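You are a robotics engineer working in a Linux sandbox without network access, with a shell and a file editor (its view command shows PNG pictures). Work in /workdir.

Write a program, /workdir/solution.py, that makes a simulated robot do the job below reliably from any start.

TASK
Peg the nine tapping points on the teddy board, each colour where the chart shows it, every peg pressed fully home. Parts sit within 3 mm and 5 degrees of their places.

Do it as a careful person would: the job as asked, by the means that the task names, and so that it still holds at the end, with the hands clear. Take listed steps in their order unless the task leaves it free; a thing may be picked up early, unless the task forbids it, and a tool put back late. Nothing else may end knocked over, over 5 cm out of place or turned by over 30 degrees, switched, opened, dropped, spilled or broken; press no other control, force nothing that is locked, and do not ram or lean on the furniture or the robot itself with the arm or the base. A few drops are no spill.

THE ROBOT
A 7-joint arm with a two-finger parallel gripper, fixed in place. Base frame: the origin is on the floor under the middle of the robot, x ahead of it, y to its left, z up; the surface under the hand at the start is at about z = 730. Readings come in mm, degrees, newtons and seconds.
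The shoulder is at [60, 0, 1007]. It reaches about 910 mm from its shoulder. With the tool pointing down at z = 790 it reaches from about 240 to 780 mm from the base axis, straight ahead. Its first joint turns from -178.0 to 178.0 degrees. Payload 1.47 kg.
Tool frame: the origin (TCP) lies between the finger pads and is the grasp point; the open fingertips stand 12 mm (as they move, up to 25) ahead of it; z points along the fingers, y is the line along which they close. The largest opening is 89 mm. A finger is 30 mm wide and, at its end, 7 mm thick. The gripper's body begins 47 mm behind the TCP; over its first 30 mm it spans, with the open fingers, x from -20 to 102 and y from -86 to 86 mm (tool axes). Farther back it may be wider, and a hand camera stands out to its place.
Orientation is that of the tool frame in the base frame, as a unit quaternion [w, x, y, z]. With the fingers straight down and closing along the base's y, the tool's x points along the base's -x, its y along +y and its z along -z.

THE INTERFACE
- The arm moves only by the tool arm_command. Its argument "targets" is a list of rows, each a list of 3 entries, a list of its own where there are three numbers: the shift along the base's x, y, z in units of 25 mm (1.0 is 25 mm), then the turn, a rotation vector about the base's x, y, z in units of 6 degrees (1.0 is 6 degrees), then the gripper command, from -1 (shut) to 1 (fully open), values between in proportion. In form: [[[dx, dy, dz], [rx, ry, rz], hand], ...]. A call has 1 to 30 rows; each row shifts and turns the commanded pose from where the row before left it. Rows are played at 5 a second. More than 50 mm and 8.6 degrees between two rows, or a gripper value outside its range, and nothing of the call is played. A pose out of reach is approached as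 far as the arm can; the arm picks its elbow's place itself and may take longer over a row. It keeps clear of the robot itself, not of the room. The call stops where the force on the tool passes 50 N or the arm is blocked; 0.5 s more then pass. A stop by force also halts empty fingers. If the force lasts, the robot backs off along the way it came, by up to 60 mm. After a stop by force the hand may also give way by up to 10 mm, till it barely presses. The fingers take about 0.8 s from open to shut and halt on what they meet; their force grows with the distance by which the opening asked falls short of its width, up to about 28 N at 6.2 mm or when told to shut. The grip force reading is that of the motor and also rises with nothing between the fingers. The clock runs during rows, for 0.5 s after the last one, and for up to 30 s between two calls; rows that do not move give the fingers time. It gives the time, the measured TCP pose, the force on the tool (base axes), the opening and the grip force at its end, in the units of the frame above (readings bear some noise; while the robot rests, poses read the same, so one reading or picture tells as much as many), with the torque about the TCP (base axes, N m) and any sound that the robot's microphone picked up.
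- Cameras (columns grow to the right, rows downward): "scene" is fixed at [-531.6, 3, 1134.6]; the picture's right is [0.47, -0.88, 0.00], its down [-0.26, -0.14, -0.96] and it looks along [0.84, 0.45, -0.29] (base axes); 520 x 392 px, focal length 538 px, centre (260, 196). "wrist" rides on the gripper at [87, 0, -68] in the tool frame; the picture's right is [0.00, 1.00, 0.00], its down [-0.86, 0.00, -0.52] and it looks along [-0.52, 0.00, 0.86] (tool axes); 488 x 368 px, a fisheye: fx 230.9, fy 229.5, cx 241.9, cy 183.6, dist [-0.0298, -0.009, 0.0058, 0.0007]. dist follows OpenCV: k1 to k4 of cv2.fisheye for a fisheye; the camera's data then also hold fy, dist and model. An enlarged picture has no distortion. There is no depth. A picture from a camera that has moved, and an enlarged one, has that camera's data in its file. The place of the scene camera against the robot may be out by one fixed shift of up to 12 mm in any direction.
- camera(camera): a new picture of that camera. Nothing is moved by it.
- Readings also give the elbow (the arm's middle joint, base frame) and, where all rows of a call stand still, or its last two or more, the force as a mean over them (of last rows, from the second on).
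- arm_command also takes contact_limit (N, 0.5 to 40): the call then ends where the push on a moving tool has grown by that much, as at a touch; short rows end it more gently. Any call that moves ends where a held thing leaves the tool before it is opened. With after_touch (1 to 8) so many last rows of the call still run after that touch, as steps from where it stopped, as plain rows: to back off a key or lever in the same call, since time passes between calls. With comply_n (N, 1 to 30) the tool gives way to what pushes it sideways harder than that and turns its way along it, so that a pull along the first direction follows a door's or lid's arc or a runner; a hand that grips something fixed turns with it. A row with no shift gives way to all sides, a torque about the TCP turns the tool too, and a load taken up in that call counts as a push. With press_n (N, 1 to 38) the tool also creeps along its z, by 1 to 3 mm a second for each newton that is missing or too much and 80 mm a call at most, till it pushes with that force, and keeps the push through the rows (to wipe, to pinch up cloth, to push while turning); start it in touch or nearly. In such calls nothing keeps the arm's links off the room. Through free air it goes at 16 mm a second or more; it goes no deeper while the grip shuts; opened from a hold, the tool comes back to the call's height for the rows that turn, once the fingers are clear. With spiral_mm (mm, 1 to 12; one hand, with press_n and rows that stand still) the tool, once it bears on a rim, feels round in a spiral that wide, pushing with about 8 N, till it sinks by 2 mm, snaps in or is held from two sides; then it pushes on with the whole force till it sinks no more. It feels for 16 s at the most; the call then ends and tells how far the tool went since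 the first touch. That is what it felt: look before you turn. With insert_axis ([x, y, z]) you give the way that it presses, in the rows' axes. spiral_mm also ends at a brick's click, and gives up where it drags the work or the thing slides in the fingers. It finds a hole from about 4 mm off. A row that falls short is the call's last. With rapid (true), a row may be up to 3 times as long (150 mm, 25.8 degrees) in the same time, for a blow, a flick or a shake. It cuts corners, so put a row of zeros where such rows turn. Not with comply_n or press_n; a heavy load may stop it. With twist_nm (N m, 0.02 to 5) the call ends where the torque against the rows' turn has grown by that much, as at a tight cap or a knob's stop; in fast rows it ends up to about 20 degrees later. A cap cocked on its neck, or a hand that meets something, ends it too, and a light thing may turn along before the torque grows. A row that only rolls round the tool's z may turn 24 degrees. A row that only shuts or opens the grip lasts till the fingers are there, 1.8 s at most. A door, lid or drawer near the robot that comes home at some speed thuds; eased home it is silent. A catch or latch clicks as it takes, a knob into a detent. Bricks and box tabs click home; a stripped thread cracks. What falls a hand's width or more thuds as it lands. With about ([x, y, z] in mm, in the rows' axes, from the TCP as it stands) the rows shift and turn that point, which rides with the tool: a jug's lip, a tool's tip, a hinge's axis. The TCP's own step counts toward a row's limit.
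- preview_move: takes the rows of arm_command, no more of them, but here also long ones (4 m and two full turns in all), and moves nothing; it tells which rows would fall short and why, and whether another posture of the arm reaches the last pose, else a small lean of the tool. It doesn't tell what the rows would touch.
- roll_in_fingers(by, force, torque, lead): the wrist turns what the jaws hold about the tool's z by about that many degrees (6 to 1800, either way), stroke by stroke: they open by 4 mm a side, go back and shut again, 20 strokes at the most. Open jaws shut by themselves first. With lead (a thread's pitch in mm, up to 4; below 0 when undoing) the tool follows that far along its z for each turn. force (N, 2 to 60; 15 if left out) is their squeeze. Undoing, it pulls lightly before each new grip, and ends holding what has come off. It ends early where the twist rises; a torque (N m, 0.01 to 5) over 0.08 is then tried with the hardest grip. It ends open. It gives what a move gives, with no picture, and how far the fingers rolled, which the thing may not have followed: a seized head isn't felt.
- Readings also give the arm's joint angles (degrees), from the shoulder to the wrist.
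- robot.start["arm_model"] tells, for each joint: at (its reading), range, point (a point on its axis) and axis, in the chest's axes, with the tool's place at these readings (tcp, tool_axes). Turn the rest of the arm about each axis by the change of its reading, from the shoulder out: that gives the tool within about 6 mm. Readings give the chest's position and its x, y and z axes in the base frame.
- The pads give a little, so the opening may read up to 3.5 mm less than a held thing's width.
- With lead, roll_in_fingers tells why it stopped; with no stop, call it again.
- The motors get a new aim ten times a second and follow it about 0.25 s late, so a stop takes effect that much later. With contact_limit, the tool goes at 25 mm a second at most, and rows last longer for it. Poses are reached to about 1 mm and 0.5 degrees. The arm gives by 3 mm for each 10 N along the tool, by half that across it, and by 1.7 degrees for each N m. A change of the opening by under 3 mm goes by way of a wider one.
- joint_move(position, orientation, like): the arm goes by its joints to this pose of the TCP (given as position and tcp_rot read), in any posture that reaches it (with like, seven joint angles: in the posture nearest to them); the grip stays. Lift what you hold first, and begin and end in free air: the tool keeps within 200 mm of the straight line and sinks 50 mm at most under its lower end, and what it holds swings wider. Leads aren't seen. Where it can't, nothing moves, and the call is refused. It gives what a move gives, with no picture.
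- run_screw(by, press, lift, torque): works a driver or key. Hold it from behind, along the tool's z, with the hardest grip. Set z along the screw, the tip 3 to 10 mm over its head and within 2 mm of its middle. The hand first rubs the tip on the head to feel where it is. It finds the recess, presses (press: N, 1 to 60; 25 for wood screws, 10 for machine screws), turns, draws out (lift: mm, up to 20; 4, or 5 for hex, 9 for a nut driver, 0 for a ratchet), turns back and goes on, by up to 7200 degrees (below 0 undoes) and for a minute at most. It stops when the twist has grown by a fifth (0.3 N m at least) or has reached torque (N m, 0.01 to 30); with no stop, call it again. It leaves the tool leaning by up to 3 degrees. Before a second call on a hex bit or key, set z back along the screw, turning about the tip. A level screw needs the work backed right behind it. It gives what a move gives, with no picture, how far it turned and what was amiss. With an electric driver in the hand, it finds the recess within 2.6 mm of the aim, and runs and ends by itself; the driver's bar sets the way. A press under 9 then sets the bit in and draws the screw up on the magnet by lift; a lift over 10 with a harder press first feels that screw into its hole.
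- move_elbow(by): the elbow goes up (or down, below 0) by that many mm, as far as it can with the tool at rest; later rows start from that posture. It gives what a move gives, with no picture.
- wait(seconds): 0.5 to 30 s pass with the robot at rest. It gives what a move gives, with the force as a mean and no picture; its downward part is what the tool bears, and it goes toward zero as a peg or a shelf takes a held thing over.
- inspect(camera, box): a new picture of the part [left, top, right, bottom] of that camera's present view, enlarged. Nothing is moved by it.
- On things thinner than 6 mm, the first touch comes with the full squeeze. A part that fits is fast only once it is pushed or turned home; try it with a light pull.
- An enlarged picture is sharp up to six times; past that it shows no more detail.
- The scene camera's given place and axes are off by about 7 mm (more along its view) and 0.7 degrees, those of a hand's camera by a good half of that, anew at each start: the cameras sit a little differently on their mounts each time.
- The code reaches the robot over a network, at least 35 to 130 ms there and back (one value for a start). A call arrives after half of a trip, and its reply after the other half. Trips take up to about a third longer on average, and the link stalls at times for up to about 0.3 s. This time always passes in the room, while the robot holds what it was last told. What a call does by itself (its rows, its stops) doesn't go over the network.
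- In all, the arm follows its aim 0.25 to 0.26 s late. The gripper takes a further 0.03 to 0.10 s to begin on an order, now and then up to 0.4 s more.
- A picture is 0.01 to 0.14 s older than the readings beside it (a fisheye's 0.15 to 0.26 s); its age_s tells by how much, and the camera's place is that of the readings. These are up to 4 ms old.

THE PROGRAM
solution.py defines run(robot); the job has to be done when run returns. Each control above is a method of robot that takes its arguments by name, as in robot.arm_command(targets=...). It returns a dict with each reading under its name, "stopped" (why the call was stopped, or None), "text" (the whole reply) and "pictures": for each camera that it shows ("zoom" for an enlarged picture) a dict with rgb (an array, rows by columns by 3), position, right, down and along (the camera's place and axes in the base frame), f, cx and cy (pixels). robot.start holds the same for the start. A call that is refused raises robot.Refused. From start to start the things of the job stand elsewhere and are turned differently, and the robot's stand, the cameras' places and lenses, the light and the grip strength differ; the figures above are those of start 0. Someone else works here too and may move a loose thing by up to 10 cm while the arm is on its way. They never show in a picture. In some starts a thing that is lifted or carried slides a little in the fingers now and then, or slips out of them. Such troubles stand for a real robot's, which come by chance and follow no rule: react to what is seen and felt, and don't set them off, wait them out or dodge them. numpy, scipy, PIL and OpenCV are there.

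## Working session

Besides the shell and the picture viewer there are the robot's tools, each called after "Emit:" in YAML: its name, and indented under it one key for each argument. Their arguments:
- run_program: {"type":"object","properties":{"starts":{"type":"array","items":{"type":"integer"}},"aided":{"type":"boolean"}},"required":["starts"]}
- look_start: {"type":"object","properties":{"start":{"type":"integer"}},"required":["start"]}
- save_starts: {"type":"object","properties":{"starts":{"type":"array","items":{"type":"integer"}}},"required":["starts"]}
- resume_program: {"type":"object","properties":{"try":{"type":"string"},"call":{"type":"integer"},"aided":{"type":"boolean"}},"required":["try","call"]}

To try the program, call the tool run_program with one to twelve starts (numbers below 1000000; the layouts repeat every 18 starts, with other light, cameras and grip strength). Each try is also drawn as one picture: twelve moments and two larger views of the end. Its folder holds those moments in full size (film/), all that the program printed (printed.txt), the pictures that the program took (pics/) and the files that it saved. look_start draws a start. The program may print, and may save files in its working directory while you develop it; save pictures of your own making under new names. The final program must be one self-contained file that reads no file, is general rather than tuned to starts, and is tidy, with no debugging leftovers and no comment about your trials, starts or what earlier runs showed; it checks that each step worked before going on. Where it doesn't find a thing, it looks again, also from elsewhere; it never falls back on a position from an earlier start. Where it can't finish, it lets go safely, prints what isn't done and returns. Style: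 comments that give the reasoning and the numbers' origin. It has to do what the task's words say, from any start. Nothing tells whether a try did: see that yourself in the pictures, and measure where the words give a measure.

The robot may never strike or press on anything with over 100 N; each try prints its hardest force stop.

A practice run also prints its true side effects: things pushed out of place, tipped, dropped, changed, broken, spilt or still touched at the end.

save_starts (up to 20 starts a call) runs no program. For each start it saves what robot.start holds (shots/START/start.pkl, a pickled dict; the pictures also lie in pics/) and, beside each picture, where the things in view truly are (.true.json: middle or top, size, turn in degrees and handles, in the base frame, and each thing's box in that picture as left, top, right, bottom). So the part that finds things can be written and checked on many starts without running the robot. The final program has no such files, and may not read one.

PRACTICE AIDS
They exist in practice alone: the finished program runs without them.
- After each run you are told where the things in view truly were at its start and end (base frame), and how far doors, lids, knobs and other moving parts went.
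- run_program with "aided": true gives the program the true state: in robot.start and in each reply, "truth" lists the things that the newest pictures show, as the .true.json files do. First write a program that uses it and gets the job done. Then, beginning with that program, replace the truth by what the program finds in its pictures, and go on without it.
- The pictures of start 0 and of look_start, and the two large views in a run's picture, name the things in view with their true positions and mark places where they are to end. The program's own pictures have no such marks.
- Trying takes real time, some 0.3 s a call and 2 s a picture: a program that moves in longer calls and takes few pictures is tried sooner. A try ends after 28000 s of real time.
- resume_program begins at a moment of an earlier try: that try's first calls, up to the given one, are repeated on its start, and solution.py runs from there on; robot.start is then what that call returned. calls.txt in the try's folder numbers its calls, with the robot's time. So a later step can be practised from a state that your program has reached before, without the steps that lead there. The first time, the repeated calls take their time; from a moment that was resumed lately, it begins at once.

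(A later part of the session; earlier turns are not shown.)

Emit:
run_program:
  starts: [400,401,402,403,404,405,406,407,408,409,410,411]

```text
start 400: the program ran to its end; ended at 482 s after 317 calls; force stops 0; side effects: none; picture: runs/032_start400/film.png
truly, at the start (base frame, mm): teddy board middle [460.0, 250.0, 743.0], turned -90.0 degrees; red peg middle [407.0, 17.0, 748.0], turned 110.0 degrees; orange peg middle [305.0, 406.0, 748.0], turned 0.0 degrees; yellow peg middle [609.0, -9.0, 748.0], turned 175.0 degrees; green peg middle [570.0, 422.0, 754.0], turned 90.0 degrees; blue peg middle [439.0, 385.0, 748.0], turned -5.0 degrees; purple peg middle [559.0, 21.0, 748.0], turned -67.0 degrees; pink peg middle [462.0, -8.0, 748.0], turned 176.0 degrees; white peg middle [463.0, 473.0, 748.0], turned -131.0 degrees; black peg middle [653.0, 418.0, 748.0], turned 128.0 degrees; peg strip middle [480.0, 78.0, 740.0], turned -90.0 degrees; flashcards middle [395.0, -65.0, 738.0], turned -84.0 degrees; pocket pad middle [500.0, -70.0, 739.0], turned 90.0 degrees; balm tin middle [585.0, -75.0, 739.0], turned -90.0 degrees; points chart middle [781.0, 162.0, 863.0], turned -97.0 degrees; peg strip middle [480.0, 422.0, 740.0], turned -90.0 degrees
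truly, at the end (base frame, mm): teddy board middle [460.0, 250.0, 743.0], turned -90.0 degrees; red peg middle [410.0, 337.0, 761.0], turned 116.0 degrees; orange peg middle [572.0, 250.0, 761.0], turned -6.0 degrees; yellow peg middle [543.0, 275.0, 761.0], turned 127.0 degrees; green peg middle [522.0, 193.0, 761.0], turned 96.0 degrees; blue peg middle [499.0, 287.0, 761.0], turned 6.0 degrees; purple peg middle [485.0, 250.0, 761.0], turned -94.0 degrees; pink peg middle [449.0, 250.0, 761.0], turned -130.0 degrees; white peg middle [420.0, 283.0, 761.0], turned -129.0 degrees; black peg middle [386.0, 203.0, 761.0], turned 165.0 degrees; peg strip middle [480.0, 78.0, 740.0], turned -90.0 degrees; peg strip middle [480.0, 422.0, 740.0], turned -90.0 degrees; flashcards middle [395.0, -65.0, 738.0], turned -84.0 degrees; pocket pad middle [500.0, -70.0, 739.0], turned 90.0 degrees; balm tin middle [585.0, -75.0, 739.0], turned -90.0 degrees; points chart middle [781.0, 162.0, 863.0], turned -97.0 degrees
truly, parts that move: mailer left inner wall turns from 90 (shut) to 0 (open) degrees: 0 at the start, 0 to 0 on the way, 0 at the end; mailer left wall top turns from 90 (shut) to 0 (open) degrees: 0 at the start, 0 to 0 on the way, 0 at the end; mailer left lid wing turns from 90 (shut) to 0 (open) degrees: 0 at the start, 0 to 0 on the way, 0 at the end; mailer left back ear turns from 90 (shut) to 0 (open) degrees: 0 at the start, 0 to 0 on the way, 0 at the end
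all nine pegs are home

start 401: the program ran to its end; ended at 511 s after 311 calls; force stops 0; side effects: none; picture: runs/032_start401/film.png
truly, at the start (base frame, mm): teddy board middle [250.0, 460.0, 743.0], turned 0.0 degrees; red peg middle [499.0, 564.0, 748.0], turned 80.0 degrees; orange peg middle [98.0, 332.0, 748.0], turned 91.0 degrees; yellow peg middle [483.0, 624.0, 748.0], turned 32.0 degrees; green peg middle [38.0, 485.0, 748.0], turned -68.0 degrees; blue peg middle [106.0, 415.0, 753.0], turned -84.0 degrees; purple peg middle [401.0, 622.0, 748.0], turned 21.0 degrees; pink peg middle [503.0, 472.0, 748.0], turned 134.0 degrees; white peg middle [96.0, 293.0, 748.0], turned 165.0 degrees; black peg middle [50.0, 631.0, 748.0], turned -23.0 degrees; flashcards middle [565.0, 395.0, 738.0], turned 6.0 degrees; peg strip middle [422.0, 480.0, 740.0], turned 0.0 degrees; pocket pad middle [570.0, 500.0, 739.0], turned 180.0 degrees; mailer left inner wall middle [671.0, 413.0, 731.0], turned to 0.0 degrees (shut 90.0, open 0.0)
truly, at the end (base frame, mm): teddy board middle [249.0, 460.0, 743.0], turned 0.0 degrees; red peg middle [162.0, 410.0, 761.0], turned 140.0 degrees; orange peg middle [250.0, 572.0, 761.0], turned 88.0 degrees; yellow peg middle [225.0, 543.0, 761.0], turned -56.0 degrees; green peg middle [307.0, 521.0, 761.0], turned -88.0 degrees; blue peg middle [212.0, 499.0, 761.0], turned -85.0 degrees; purple peg middle [249.0, 485.0, 761.0], turned 14.0 degrees; pink peg middle [249.0, 449.0, 761.0], turned 133.0 degrees; white peg middle [216.0, 420.0, 761.0], turned 161.0 degrees; black peg middle [295.0, 385.0, 761.0], turned -21.0 degrees; peg strip middle [77.0, 480.0, 740.0], turned 0.0 degrees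; peg strip middle [422.0, 480.0, 740.0], turned 0.0 degrees; points chart middle [326.0, 781.0, 863.0], turned 10.0 degrees; flashcards middle [565.0, 395.0, 738.0], turned 6.0 degrees; pocket pad middle [570.0, 500.0, 739.0], turned 180.0 degrees; balm tin middle [575.0, 585.0, 739.0], turned 0.0 degrees
truly, parts that move: mailer left inner wall turns from 90 (shut) to 0 (open) degrees: 0 at the start, 0 to 0 on the way, 0 at the end; mailer left wall top turns from 90 (shut) to 0 (open) degrees: 0 at the start, 0 to 0 on the way, 0 at the end; mailer left front ear turns from 90 (shut) to 0 (open) degrees: -0 at the start, -0 to -0 on the way, -0 at the end; mailer left outer wall turns from 90 (shut) to 0 (open) degrees: 0 at the start, 0 to 0 on the way, 0 at the end; mailer left back ear turns from 90 (shut) to 0 (open) degrees: 0 at the start, 0 to 0 on the way, 0 at the end; mailer left lid wing turns from 90 (shut) to 0 (open) degrees: 0 at the start, 0 to 0 on the way, 0 at the end
all nine pegs are home

start 402: the program ran to its end; ended at 501 s after 311 calls; force stops 0; side effects: none; picture: runs/032_start402/film.png
truly, at the start (base frame, mm): teddy board middle [350.0, 510.0, 743.0], turned 0.0 degrees; red peg middle [611.0, 558.0, 748.0], turned -70.0 degrees; orange peg middle [123.0, 556.0, 748.0], turned -5.0 degrees; yellow peg middle [581.0, 435.0, 748.0], turned -129.0 degrees; green peg middle [234.0, 700.0, 748.0], turned -174.0 degrees; blue peg middle [125.0, 436.0, 748.0], turned 40.0 degrees; purple peg middle [586.0, 629.0, 748.0], turned 85.0 degrees; pink peg middle [491.0, 508.0, 748.0], turned -154.0 degrees; white peg middle [137.0, 514.0, 748.0], turned 91.0 degrees; black peg middle [208.0, 379.0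, 748.0], turned 41.0 degrees; peg strip middle [178.0, 530.0, 740.0], turned 0.0 degrees
truly, at the end (base frame, mm): teddy board middle [350.0, 510.0, 743.0], turned 0.0 degrees; red peg middle [263.0, 460.0, 761.0], turned -77.0 degrees; orange peg middle [350.0, 622.0, 761.0], turned -3.0 degrees; yellow peg middle [325.0, 593.0, 761.0], turned -132.0 degrees; green peg middle [407.0, 572.0, 761.0], turned 175.0 degrees; blue peg middle [313.0, 549.0, 761.0], turned 38.0 degrees; purple peg middle [351.0, 535.0, 761.0], turned 143.0 degrees; pink peg middle [350.0, 499.0, 761.0], turned -158.0 degrees; white peg middle [317.0, 470.0, 761.0], turned 68.0 degrees; black peg middle [397.0, 436.0, 761.0], turned 49.0 degrees; peg strip middle [178.0, 530.0, 740.0], turned 0.0 degrees; points chart middle [352.0, 835.0, 863.0], turned -1.0 degrees; peg strip middle [522.0, 530.0, 740.0], turned 0.0 degrees
truly, parts that move: mailer left inner wall turns from 90 (shut) to 0 (open) degrees: 0 at the start, 0 to 0 on the way, 0 at the end; mailer left wall top turns from 90 (shut) to 0 (open) degrees: 0 at the start, 0 to 0 on the way, 0 at the end; mailer left front ear turns from 90 (shut) to 0 (open) degrees: -0 at the start, -0 to -0 on the way, -0 at the end; mailer left back ear turns from 90 (shut) to 0 (open) degrees: 0 at the start, 0 to 0 on the way, 0 at the end
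all nine pegs are home

start 403: the program ran to its end; ended at 491 s after 307 calls; force stops 0; side effects: none; picture: runs/032_start403/film.png
truly, at the start (base frame, mm): teddy board middle [502.0, 361.0, 743.0], turned -45.0 degrees; red peg middle [501.0, 119.0, 748.0], turned 174.0 degrees; orange peg middle [465.0, 523.0, 748.0], turned 121.0 degrees; yellow peg middle [772.0, 306.0, 748.0], turned -11.0 degrees; green peg middle [261.0, 344.0, 748.0], turned -179.0 degrees; blue peg middle [498.0, 581.0, 748.0], turned -55.0 degrees; purple peg middle [552.0, 132.0, 748.0], turned 54.0 degrees; pink peg middle [717.0, 241.0, 748.0], turned -12.0 degrees; white peg middle [386.0, 565.0, 748.0], turned -84.0 degrees; black peg middle [321.0, 290.0, 748.0], turned 84.0 degrees; flashcards middle [679.0, 92.0, 738.0], turned -39.0 degrees; peg strip middle [638.0, 253.0, 740.0], turned -45.0 degrees; pocket pad middle [757.0, 163.0, 739.0], turned 135.0 degrees; mailer left inner wall middle [766.0, 30.0, 731.0], turned to 0.0 degrees (shut 90.0, open 0.0)
truly, at the end (base frame, mm): teddy board middle [502.0, 361.0, 743.0], turned -45.0 degrees; red peg middle [405.0, 387.0, 761.0], turned -173.0 degrees; orange peg middle [581.0, 440.0, 761.0], turned -37.0 degrees; yellow peg middle [543.0, 437.0, 761.0], turned 23.0 degrees; green peg middle [586.0, 364.0, 761.0], turned -177.0 degrees; blue peg middle [504.0, 414.0, 761.0], turned -89.0 degrees; purple peg middle [520.0, 378.0, 761.0], turned 53.0 degrees; pink peg middle [494.0, 353.0, 761.0], turned -61.0 degrees; white peg middle [451.0, 356.0, 761.0], turned -94.0 degrees; black peg middle [483.0, 275.0, 761.0], turned 92.0 degrees; peg strip middle [638.0, 253.0, 740.0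], turned -45.0 degrees; peg strip middle [394.0, 497.0, 740.0], turned -45.0 degrees; points chart middle [753.0, 562.0, 863.0], turned -51.0 degrees; pocket pad middle [757.0, 163.0, 739.0], turned 135.0 degrees; flashcards middle [679.0, 92.0, 738.0], turned -39.0 degrees; balm tin middle [820.0, 219.0, 739.0], turned -45.0 degrees
truly, parts that move: mailer left inner wall turns from 90 (shut) to 0 (open) degrees: 0 at the start, 0 to 0 on the way, 0 at the end; mailer left wall top turns from 90 (shut) to 0 (open) degrees: 0 at the start, 0 to 0 on the way, 0 at the end; mailer left front ear turns from 90 (shut) to 0 (open) degrees: -0 at the start, -0 to -0 on the way, -0 at the end
all nine pegs are home

start 404: the program ran to its end; ended at 516 s after 297 calls; force stops 0; side effects: none; picture: runs/032_start404/film.png
truly, at the start (base frame, mm): teddy board middle [300.0, 510.0, 743.0], turned 0.0 degrees; red peg middle [544.0, 589.0, 748.0], turned 164.0 degrees; orange peg middle [125.0, 328.0, 748.0], turned 8.0 degrees; yellow peg middle [529.0, 637.0, 748.0], turned -134.0 degrees; green peg middle [216.0, 689.0, 748.0], turned -122.0 degrees; blue peg middle [163.0, 562.0, 748.0], turned -58.0 degrees; purple peg middle [444.0, 644.0, 753.0], turned 166.0 degrees; pink peg middle [542.0, 513.0, 748.0], turned 87.0 degrees; white peg middle [144.0, 669.0, 748.0], turned -92.0 degrees; black peg middle [89.0, 546.0, 748.0], turned 54.0 degrees; peg strip middle [128.0, 530.0, 740.0], turned 0.0 degrees
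truly, at the end (base frame, mm): teddy board middle [300.0, 509.0, 743.0], turned 0.0 degrees; red peg middle [213.0, 459.0, 761.0], turned 160.0 degrees; orange peg middle [300.0, 621.0, 761.0], turned 11.0 degrees; yellow peg middle [275.0, 592.0, 761.0], turned 18.0 degrees; green peg middle [357.0, 571.0, 761.0], turned -116.0 degrees; blue peg middle [263.0, 548.0, 761.0], turned -54.0 degrees; purple peg middle [300.0, 534.0, 761.0], turned -175.0 degrees; pink peg middle [300.0, 498.0, 761.0], turned 85.0 degrees; white peg middle [267.0, 469.0, 761.0], turned -95.0 degrees; black peg middle [347.0, 435.0, 761.0], turned 41.0 degrees; peg strip middle [128.0, 530.0, 740.0], turned 0.0 degrees; peg strip middle [472.0, 530.0, 740.0], turned 0.0 degrees; points chart middle [298.0, 839.0, 863.0], turned -7.0 degrees; flashcards middle [615.0, 445.0, 738.0], turned 6.0 degrees; pocket pad middle [620.0, 550.0, 739.0], turned 180.0 degrees; balm tin middle [625.0, 635.0, 739.0], turned 0.0 degrees
truly, parts that move: mailer left inner wall turns from 90 (shut) to 0 (open) degrees: 0 at the start, 0 to 0 on the way, 0 at the end; mailer left wall top turns from 90 (shut) to 0 (open) degrees: 0 at the start, 0 to 0 on the way, 0 at the end; mailer left front ear turns from 90 (shut) to 0 (open) degrees: -0 at the start, -0 to -0 on the way, -0 at the end; mailer left back ear turns from 90 (shut) to 0 (open) degrees: 0 at the start, 0 to 0 on the way, 0 at the end
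all nine pegs are home

start 405: the program ran to its end; ended at 482 s after 297 calls; force stops 0; side effects: none; picture: runs/032_start405/film.png
truly, at the start (base frame, mm): teddy board middle [350.0, 460.0, 743.0], turned 0.0 degrees; red peg middle [456.0, 638.0, 748.0], turned 59.0 degrees; orange peg middle [127.0, 525.0, 748.0], turned 13.0 degrees; yellow peg middle [602.0, 413.0, 748.0], turned 18.0 degrees; green peg middle [120.0, 453.0, 748.0], turned 96.0 degrees; blue peg middle [205.0, 294.0, 748.0], turned -136.0 degrees; purple peg middle [598.0, 337.0, 748.0], turned -46.0 degrees; pink peg middle [583.0, 496.0, 748.0], turned -158.0 degrees; white peg middle [135.0, 289.0, 748.0], turned -87.0 degrees; black peg middle [247.0, 638.0, 748.0], turned -127.0 degrees
truly, at the end (base frame, mm): teddy board middle [350.0, 460.0, 743.0], turned 0.0 degrees; red peg middle [263.0, 410.0, 761.0], turned 35.0 degrees; orange peg middle [350.0, 572.0, 761.0], turned 18.0 degrees; yellow peg middle [325.0, 543.0, 761.0], turned 20.0 degrees; green peg middle [407.0, 522.0, 761.0], turned 102.0 degrees; blue peg middle [313.0, 499.0, 761.0], turned -143.0 degrees; purple peg middle [350.0, 485.0, 761.0], turned -46.0 degrees; pink peg middle [350.0, 449.0, 761.0], turned -32.0 degrees; white peg middle [317.0, 420.0, 761.0], turned -83.0 degrees; black peg middle [397.0, 386.0, 761.0], turned -120.0 degrees; peg strip middle [178.0, 480.0, 740.0], turned 0.0 degrees; peg strip middle [522.0, 480.0, 740.0], turned 0.0 degrees; flashcards middle [665.0, 395.0, 738.0], turned 6.0 degrees; points chart middle [362.0, 798.0, 863.0], turned 7.0 degrees
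truly, parts that move: mailer left inner wall turns from 90 (shut) to 0 (open) degrees: 0 at the start, 0 to 0 on the way, 0 at the end; mailer left wall top turns from 90 (shut) to 0 (open) degrees: 0 at the start, 0 to 0 on the way, 0 at the end; mailer left front ear turns from 90 (shut) to 0 (open) degrees: -0 at the start, -0 to -0 on the way, -0 at the end
all nine pegs are home

start 406: the program ran to its end; ended at 487 s after 299 calls; force stops 0; side effects: none; picture: runs/032_start406/film.png
truly, at the start (base frame, mm): teddy board middle [410.0, -450.0, 743.0], turned -90.0 degrees; red peg middle [453.0, -687.0, 748.0], turned 19.0 degrees; orange peg middle [414.0, -258.0, 754.0], turned 56.0 degrees; yellow peg middle [380.0, -587.0, 748.0], turned 88.0 degrees; green peg middle [508.0, -311.0, 748.0], turned -102.0 degrees; blue peg middle [237.0, -300.0, 748.0], turned -166.0 degrees; purple peg middle [346.0, -588.0, 748.0], turned 107.0 degrees; pink peg middle [280.0, -626.0, 748.0], turned 6.0 degrees; white peg middle [332.0, -302.0, 748.0], turned -61.0 degrees; black peg middle [253.0, -232.0, 748.0], turned -30.0 degrees; peg strip middle [505.0, -259.0, 740.0], turned -91.0 degrees
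truly, at the end (base frame, mm): teddy board middle [410.0, -450.0, 743.0], turned -90.0 degrees; red peg middle [360.0, -363.0, 761.0], turned -4.0 degrees; orange peg middle [522.0, -450.0, 761.0], turned 55.0 degrees; yellow peg middle [493.0, -425.0, 761.0], turned 71.0 degrees; green peg middle [472.0, -507.0, 761.0], turned -108.0 degrees; blue peg middle [449.0, -413.0, 761.0], turned -172.0 degrees; purple peg middle [435.0, -450.0, 761.0], turned 95.0 degrees; pink peg middle [399.0, -450.0, 761.0], turned 11.0 degrees; white peg middle [370.0, -417.0, 761.0], turned -57.0 degrees; black peg middle [336.0, -497.0, 761.0], turned -37.0 degrees; peg strip middle [430.0, -622.0, 740.0], turned -90.0 degrees; peg strip middle [505.0, -259.0, 740.0], turned -91.0 degrees; flashcards middle [345.0, -765.0, 738.0], turned -84.0 degrees; pocket pad middle [450.0, -770.0, 739.0], turned 90.0 degrees
truly, parts that move: mailer left inner wall turns from 90 (shut) to 0 (open) degrees: 0 at the start, 0 to 0 on the way, 0 at the end; mailer left wall top turns from 90 (shut) to 0 (open) degrees: 0 at the start, 0 to 0 on the way, 0 at the end; mailer left front ear turns from 90 (shut) to 0 (open) degrees: -0 at the start, -0 to -0 on the way, -0 at the end
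all nine pegs are home

start 407: the program ran to its end; ended at 715 s after 443 calls; force stops 0; side effects: none; picture: runs/032_start407/film.png
truly, at the start (base frame, mm): teddy board middle [350.0, 560.0, 743.0], turned 0.0 degrees; red peg middle [508.0, 406.0, 748.0], turned -149.0 degrees; orange peg middle [186.0, 401.0, 748.0], turned 160.0 degrees; yellow peg middle [567.0, 509.0, 748.0], turned -132.0 degrees; green peg middle [216.0, 740.0, 748.0], turned 62.0 degrees; blue peg middle [126.0, 644.0, 748.0], turned -139.0 degrees; purple peg middle [575.0, 617.0, 739.0], turned -91.0 degrees; pink peg middle [597.0, 599.0, 748.0], turned -108.0 degrees; white peg middle [126.0, 389.0, 748.0], turned 166.0 degrees; black peg middle [221.0, 542.0, 739.0], turned 90.0 degrees; peg strip middle [178.0, 580.0, 740.0], turned 0.0 degrees
truly, at the end (base frame, mm): teddy board middle [350.0, 560.0, 743.0], turned 0.0 degrees; red peg middle [263.0, 510.0, 761.0], turned -154.0 degrees; orange peg middle [350.0, 672.0, 761.0], turned -65.0 degrees; yellow peg middle [325.0, 643.0, 761.0], turned -126.0 degrees; green peg middle [407.0, 622.0, 761.0], turned 33.0 degrees; blue peg middle [313.0, 599.0, 761.0], turned -131.0 degrees; purple peg middle [350.0, 585.0, 761.0], turned -94.0 degrees; pink peg middle [350.0, 549.0, 761.0], turned -70.0 degrees; white peg middle [317.0, 520.0, 761.0], turned 173.0 degrees; black peg middle [397.0, 486.0, 761.0], turned 104.0 degrees; peg strip middle [518.0, 586.0, 740.0], turned 0.0 degrees; peg strip middle [178.0, 580.0, 740.0], turned 0.0 degrees; flashcards middle [665.0, 495.0, 738.0], turned 6.0 degrees; pocket pad middle [670.0, 600.0, 739.0], turned 180.0 degrees; balm tin middle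 [675.0, 685.0, 739.0], turned 0.0 degrees; points chart middle [406.0, 889.0, 863.0], turned -5.0 degrees
truly, parts that move: mailer left inner wall turns from 90 (shut) to 0 (open) degrees: 0 at the start, 0 to 0 on the way, 0 at the end; mailer left wall top turns from 90 (shut) to 0 (open) degrees: 0 at the start, 0 to 0 on the way, 0 at the end; mailer left front ear turns from 90 (shut) to 0 (open) degrees: -0 at the start, -0 to -0 on the way, -0 at the end
orange: the peg is no longer where it was
all nine pegs are home

start 408: the program ran to its end; ended at 565 s after 351 calls; force stops 0; side effects: none; picture: runs/032_start408/film.png
truly, at the start (base frame, mm): teddy board middle [400.0, 460.0, 743.0], turned 0.0 degrees; red peg middle [645.0, 312.0, 748.0], turned 83.0 degrees; orange peg middle [227.0, 659.0, 748.0], turned 59.0 degrees; yellow peg middle [646.0, 487.0, 748.0], turned -28.0 degrees; green peg middle [291.0, 663.0, 748.0], turned 21.0 degrees; blue peg middle [182.0, 457.0, 748.0], turned -150.0 degrees; purple peg middle [630.0, 567.0, 748.0], turned 30.0 degrees; pink peg middle [528.0, 546.0, 739.0], turned 91.0 degrees; white peg middle [264.0, 523.0, 748.0], turned 78.0 degrees; black peg middle [250.0, 305.0, 748.0], turned 27.0 degrees
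truly, at the end (base frame, mm): teddy board middle [400.0, 460.0, 743.0], turned 0.0 degrees; red peg middle [313.0, 410.0, 761.0], turned 82.0 degrees; orange peg middle [400.0, 572.0, 761.0], turned 55.0 degrees; yellow peg middle [375.0, 543.0, 761.0], turned 148.0 degrees; green peg middle [457.0, 522.0, 761.0], turned 15.0 degrees; blue peg middle [363.0, 499.0, 761.0], turned -146.0 degrees; purple peg middle [400.0, 485.0, 761.0], turned 9.0 degrees; pink peg middle [400.0, 449.0, 761.0], turned 125.0 degrees; white peg middle [367.0, 420.0, 761.0], turned 79.0 degrees; black peg middle [447.0, 386.0, 761.0], turned 31.0 degrees; peg strip middle [228.0, 480.0, 740.0], turned 0.0 degrees; peg strip middle [572.0, 480.0, 740.0], turned 0.0 degrees; flashcards middle [715.0, 395.0, 738.0], turned 6.0 degrees; pocket pad middle [720.0, 500.0, 739.0], turned -180.0 degrees; points chart middle [409.0, 794.0, 863.0], turned -1.0 degrees
truly, parts that move: mailer left inner wall turns from 90 (shut) to 0 (open) degrees: 0 at the start, 0 to 0 on the way, 0 at the end; mailer left outer wall turns from 90 (shut) to 0 (open) degrees: 0 at the start, 0 to 0 on the way, 0 at the end; mailer left wall top turns from 90 (shut) to 0 (open) degrees: 0 at the start, 0 to 0 on the way, 0 at the end; mailer left front ear turns from 90 (shut) to 0 (open) degrees: -0 at the start, -0 to -0 on the way, -0 at the end; mailer left back ear turns from 90 (shut) to 0 (open) degrees: 0 at the start, 0 to 0 on the way, 0 at the end
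all nine pegs are home

start 409: the program ran to its end; ended at 497 s after 312 calls; force stops 0; side effects: none; picture: runs/032_start409/film.png
truly, at the start (base frame, mm): teddy board middle [400.0, 460.0, 743.0], turned 0.0 degrees; red peg middle [563.0, 300.0, 748.0], turned 167.0 degrees; orange peg middle [274.0, 474.0, 747.0], turned -16.0 degrees; yellow peg middle [612.0, 527.0, 748.0], turned -110.0 degrees; green peg middle [179.0, 355.0, 748.0], turned -149.0 degrees; blue peg middle [324.0, 272.0, 748.0], turned -75.0 degrees; purple peg middle [649.0, 381.0, 748.0], turned 162.0 degrees; pink peg middle [555.0, 611.0, 748.0], turned 46.0 degrees; white peg middle [191.0, 436.0, 748.0], turned -50.0 degrees; black peg middle [231.0, 322.0, 748.0], turned 153.0 degrees; peg strip middle [572.0, 480.0, 740.0], turned 0.0 degrees; flashcards middle [715.0, 395.0, 738.0], turned 6.0 degrees
truly, at the end (base frame, mm): teddy board middle [400.0, 460.0, 743.0], turned 0.0 degrees; red peg middle [313.0, 410.0, 761.0], turned 168.0 degrees; orange peg middle [400.0, 572.0, 761.0], turned -71.0 degrees; yellow peg middle [375.0, 543.0, 761.0], turned -120.0 degrees; green peg middle [457.0, 522.0, 761.0], turned -146.0 degrees; blue peg middle [363.0, 499.0, 761.0], turned -72.0 degrees; purple peg middle [400.0, 485.0, 761.0], turned 155.0 degrees; pink peg middle [400.0, 449.0, 761.0], turned 63.0 degrees; white peg middle [367.0, 420.0, 761.0], turned -52.0 degrees; black peg middle [447.0, 386.0, 761.0], turned 149.0 degrees; peg strip middle [238.0, 480.0, 740.0], turned -1.0 degrees; peg strip middle [572.0, 480.0, 740.0], turned 0.0 degrees; flashcards middle [715.0, 395.0, 738.0], turned 6.0 degrees; points chart middle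 [425.0, 778.0, 863.0], turned -11.0 degrees; pocket pad middle [720.0, 500.0, 739.0], turned -180.0 degrees
truly, parts that move: mailer left inner wall turns from 90 (shut) to 0 (open) degrees: 0 at the start, 0 to 0 on the way, 0 at the end; mailer left wall top turns from 90 (shut) to 0 (open) degrees: 0 at the start, 0 to 0 on the way, 0 at the end; mailer left front ear turns from 90 (shut) to 0 (open) degrees: -0 at the start, -0 to -0 on the way, -0 at the end
green: stopped on the way: stopped in row 10: the held thing left the tool; the commanded pose is now the measured one
all nine pegs are home

start 410: the program ran to its end; ended at 540 s after 330 calls; force stops 0; side effects: none; picture: runs/032_start410/film.png
truly, at the start (base frame, mm): teddy board middle [300.0, 510.0, 743.0], turned 0.0 degrees; red peg middle [558.0, 657.0, 748.0], turned 111.0 degrees; orange peg middle [110.0, 716.0, 748.0], turned -4.0 degrees; yellow peg middle [497.0, 369.0, 748.0], turned -84.0 degrees; green peg middle [82.0, 529.0, 739.0], turned -89.0 degrees; blue peg middle [123.0, 343.0, 748.0], turned -22.0 degrees; purple peg middle [462.0, 703.0, 748.0], turned 69.0 degrees; pink peg middle [433.0, 329.0, 748.0], turned 83.0 degrees; white peg middle [88.0, 572.0, 748.0], turned 152.0 degrees; black peg middle [138.0, 670.0, 748.0], turned 131.0 degrees; peg strip middle [134.0, 525.0, 740.0], turned 3.0 degrees; peg strip middle [472.0, 530.0, 740.0], turned 0.0 degrees; flashcards middle [615.0, 445.0, 738.0], turned 6.0 degrees
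truly, at the end (base frame, mm): teddy board middle [300.0, 510.0, 743.0], turned 0.0 degrees; red peg middle [213.0, 460.0, 761.0], turned 80.0 degrees; orange peg middle [300.0, 622.0, 761.0], turned -34.0 degrees; yellow peg middle [275.0, 593.0, 761.0], turned -92.0 degrees; green peg middle [357.0, 572.0, 761.0], turned -64.0 degrees; blue peg middle [263.0, 549.0, 761.0], turned -18.0 degrees; purple peg middle [300.0, 535.0, 761.0], turned -44.0 degrees; pink peg middle [300.0, 499.0, 761.0], turned 96.0 degrees; white peg middle [267.0, 470.0, 761.0], turned 131.0 degrees; black peg middle [347.0, 436.0, 761.0], turned 131.0 degrees; peg strip middle [134.0, 525.0, 740.0], turned 3.0 degrees; peg strip middle [472.0, 530.0, 740.0], turned 0.0 degrees; points chart middle [353.0, 839.0, 863.0], turned -2.0 degrees; flashcards middle [615.0, 445.0, 738.0], turned 6.0 degrees; pocket pad middle [620.0, 550.0, 739.0], turned 180.0 degrees; balm tin middle [625.0, 635.0, 739.0], turned 0.0 degrees
truly, parts that move: mailer left inner wall turns from 90 (shut) to 0 (open) degrees: 0 at the start, 0 to 0 on the way, 0 at the end; mailer left wall top turns from 90 (shut) to 0 (open) degrees: 0 at the start, 0 to 0 on the way, 0 at the end; mailer left front ear turns from 90 (shut) to 0 (open) degrees: -0 at the start, -0 to -0 on the way, -0 at the end; mailer left lid wing turns from 90 (shut) to 0 (open) degrees: 0 at the start, 0 to 0 on the way, 0 at the end
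all nine pegs are home

start 411: the program ran to its end; ended at 501 s after 308 calls; force stops 0; side effects: none; picture: runs/032_start411/film.png
truly, at the start (base frame, mm): teddy board middle [337.0, 489.0, 743.0], turned 0.0 degrees; red peg middle [472.0, 413.0, 748.0], turned 95.0 degrees; orange peg middle [382.0, 666.0, 748.0], turned 94.0 degrees; yellow peg middle [589.0, 477.0, 748.0], turned 109.0 degrees; green peg middle [180.0, 376.0, 748.0], turned 100.0 degrees; blue peg middle [126.0, 636.0, 748.0], turned 152.0 degrees; purple peg middle [584.0, 522.0, 748.0], turned 137.0 degrees; pink peg middle [476.0, 539.0, 748.0], turned 177.0 degrees; white peg middle [227.0, 678.0, 748.0], turned -103.0 degrees; black peg middle [443.0, 680.0, 748.0], turned -27.0 degrees; peg strip middle [522.0, 530.0, 740.0], turned 0.0 degrees; peg strip middle [178.0, 530.0, 740.0], turned 0.0 degrees; flashcards middle [665.0, 445.0, 738.0], turned 6.0 degrees
truly, at the end (base frame, mm): teddy board middle [337.0, 489.0, 743.0], turned 0.0 degrees; red peg middle [250.0, 439.0, 761.0], turned 94.0 degrees; orange peg middle [338.0, 601.0, 761.0], turned 108.0 degrees; yellow peg middle [313.0, 572.0, 761.0], turned -161.0 degrees; green peg middle [395.0, 551.0, 761.0], turned 100.0 degrees; blue peg middle [300.0, 528.0, 761.0], turned 145.0 degrees; purple peg middle [337.0, 514.0, 761.0], turned 131.0 degrees; pink peg middle [337.0, 478.0, 761.0], turned -117.0 degrees; white peg middle [304.0, 449.0, 761.0], turned -105.0 degrees; black peg middle [384.0, 415.0, 761.0], turned -67.0 degrees; peg strip middle [522.0, 530.0, 740.0], turned 0.0 degrees; peg strip middle [178.0, 530.0, 740.0], turned 0.0 degrees; flashcards middle [665.0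, 445.0, 738.0], turned 6.0 degrees; pocket pad middle [670.0, 550.0, 739.0], turned 180.0 degrees; balm tin middle [675.0, 635.0, 739.0], turned 0.0 degrees
truly, parts that move: mailer left inner wall turns from 90 (shut) to 0 (open) degrees: 0 at the start, 0 to 0 on the way, 0 at the end; mailer left wall top turns from 90 (shut) to 0 (open) degrees: 0 at the start, 0 to 0 on the way, 0 at the end; mailer left front ear turns from 90 (shut) to 0 (open) degrees: -0 at the start, -0 to -0 on the way, -0 at the end
all nine pegs are home
```

```bash
cd /workdir && cmp solution.py dev/final_c.py && echo identical && wc -l solution.py && python3 -m py_compile solution.py && echo compiles && grep -nE "open\(|truth|pickle|imread|imwrite|np\.load|np\.save" solution.py | head
```

```text
identical
1736 solution.py
compiles
```

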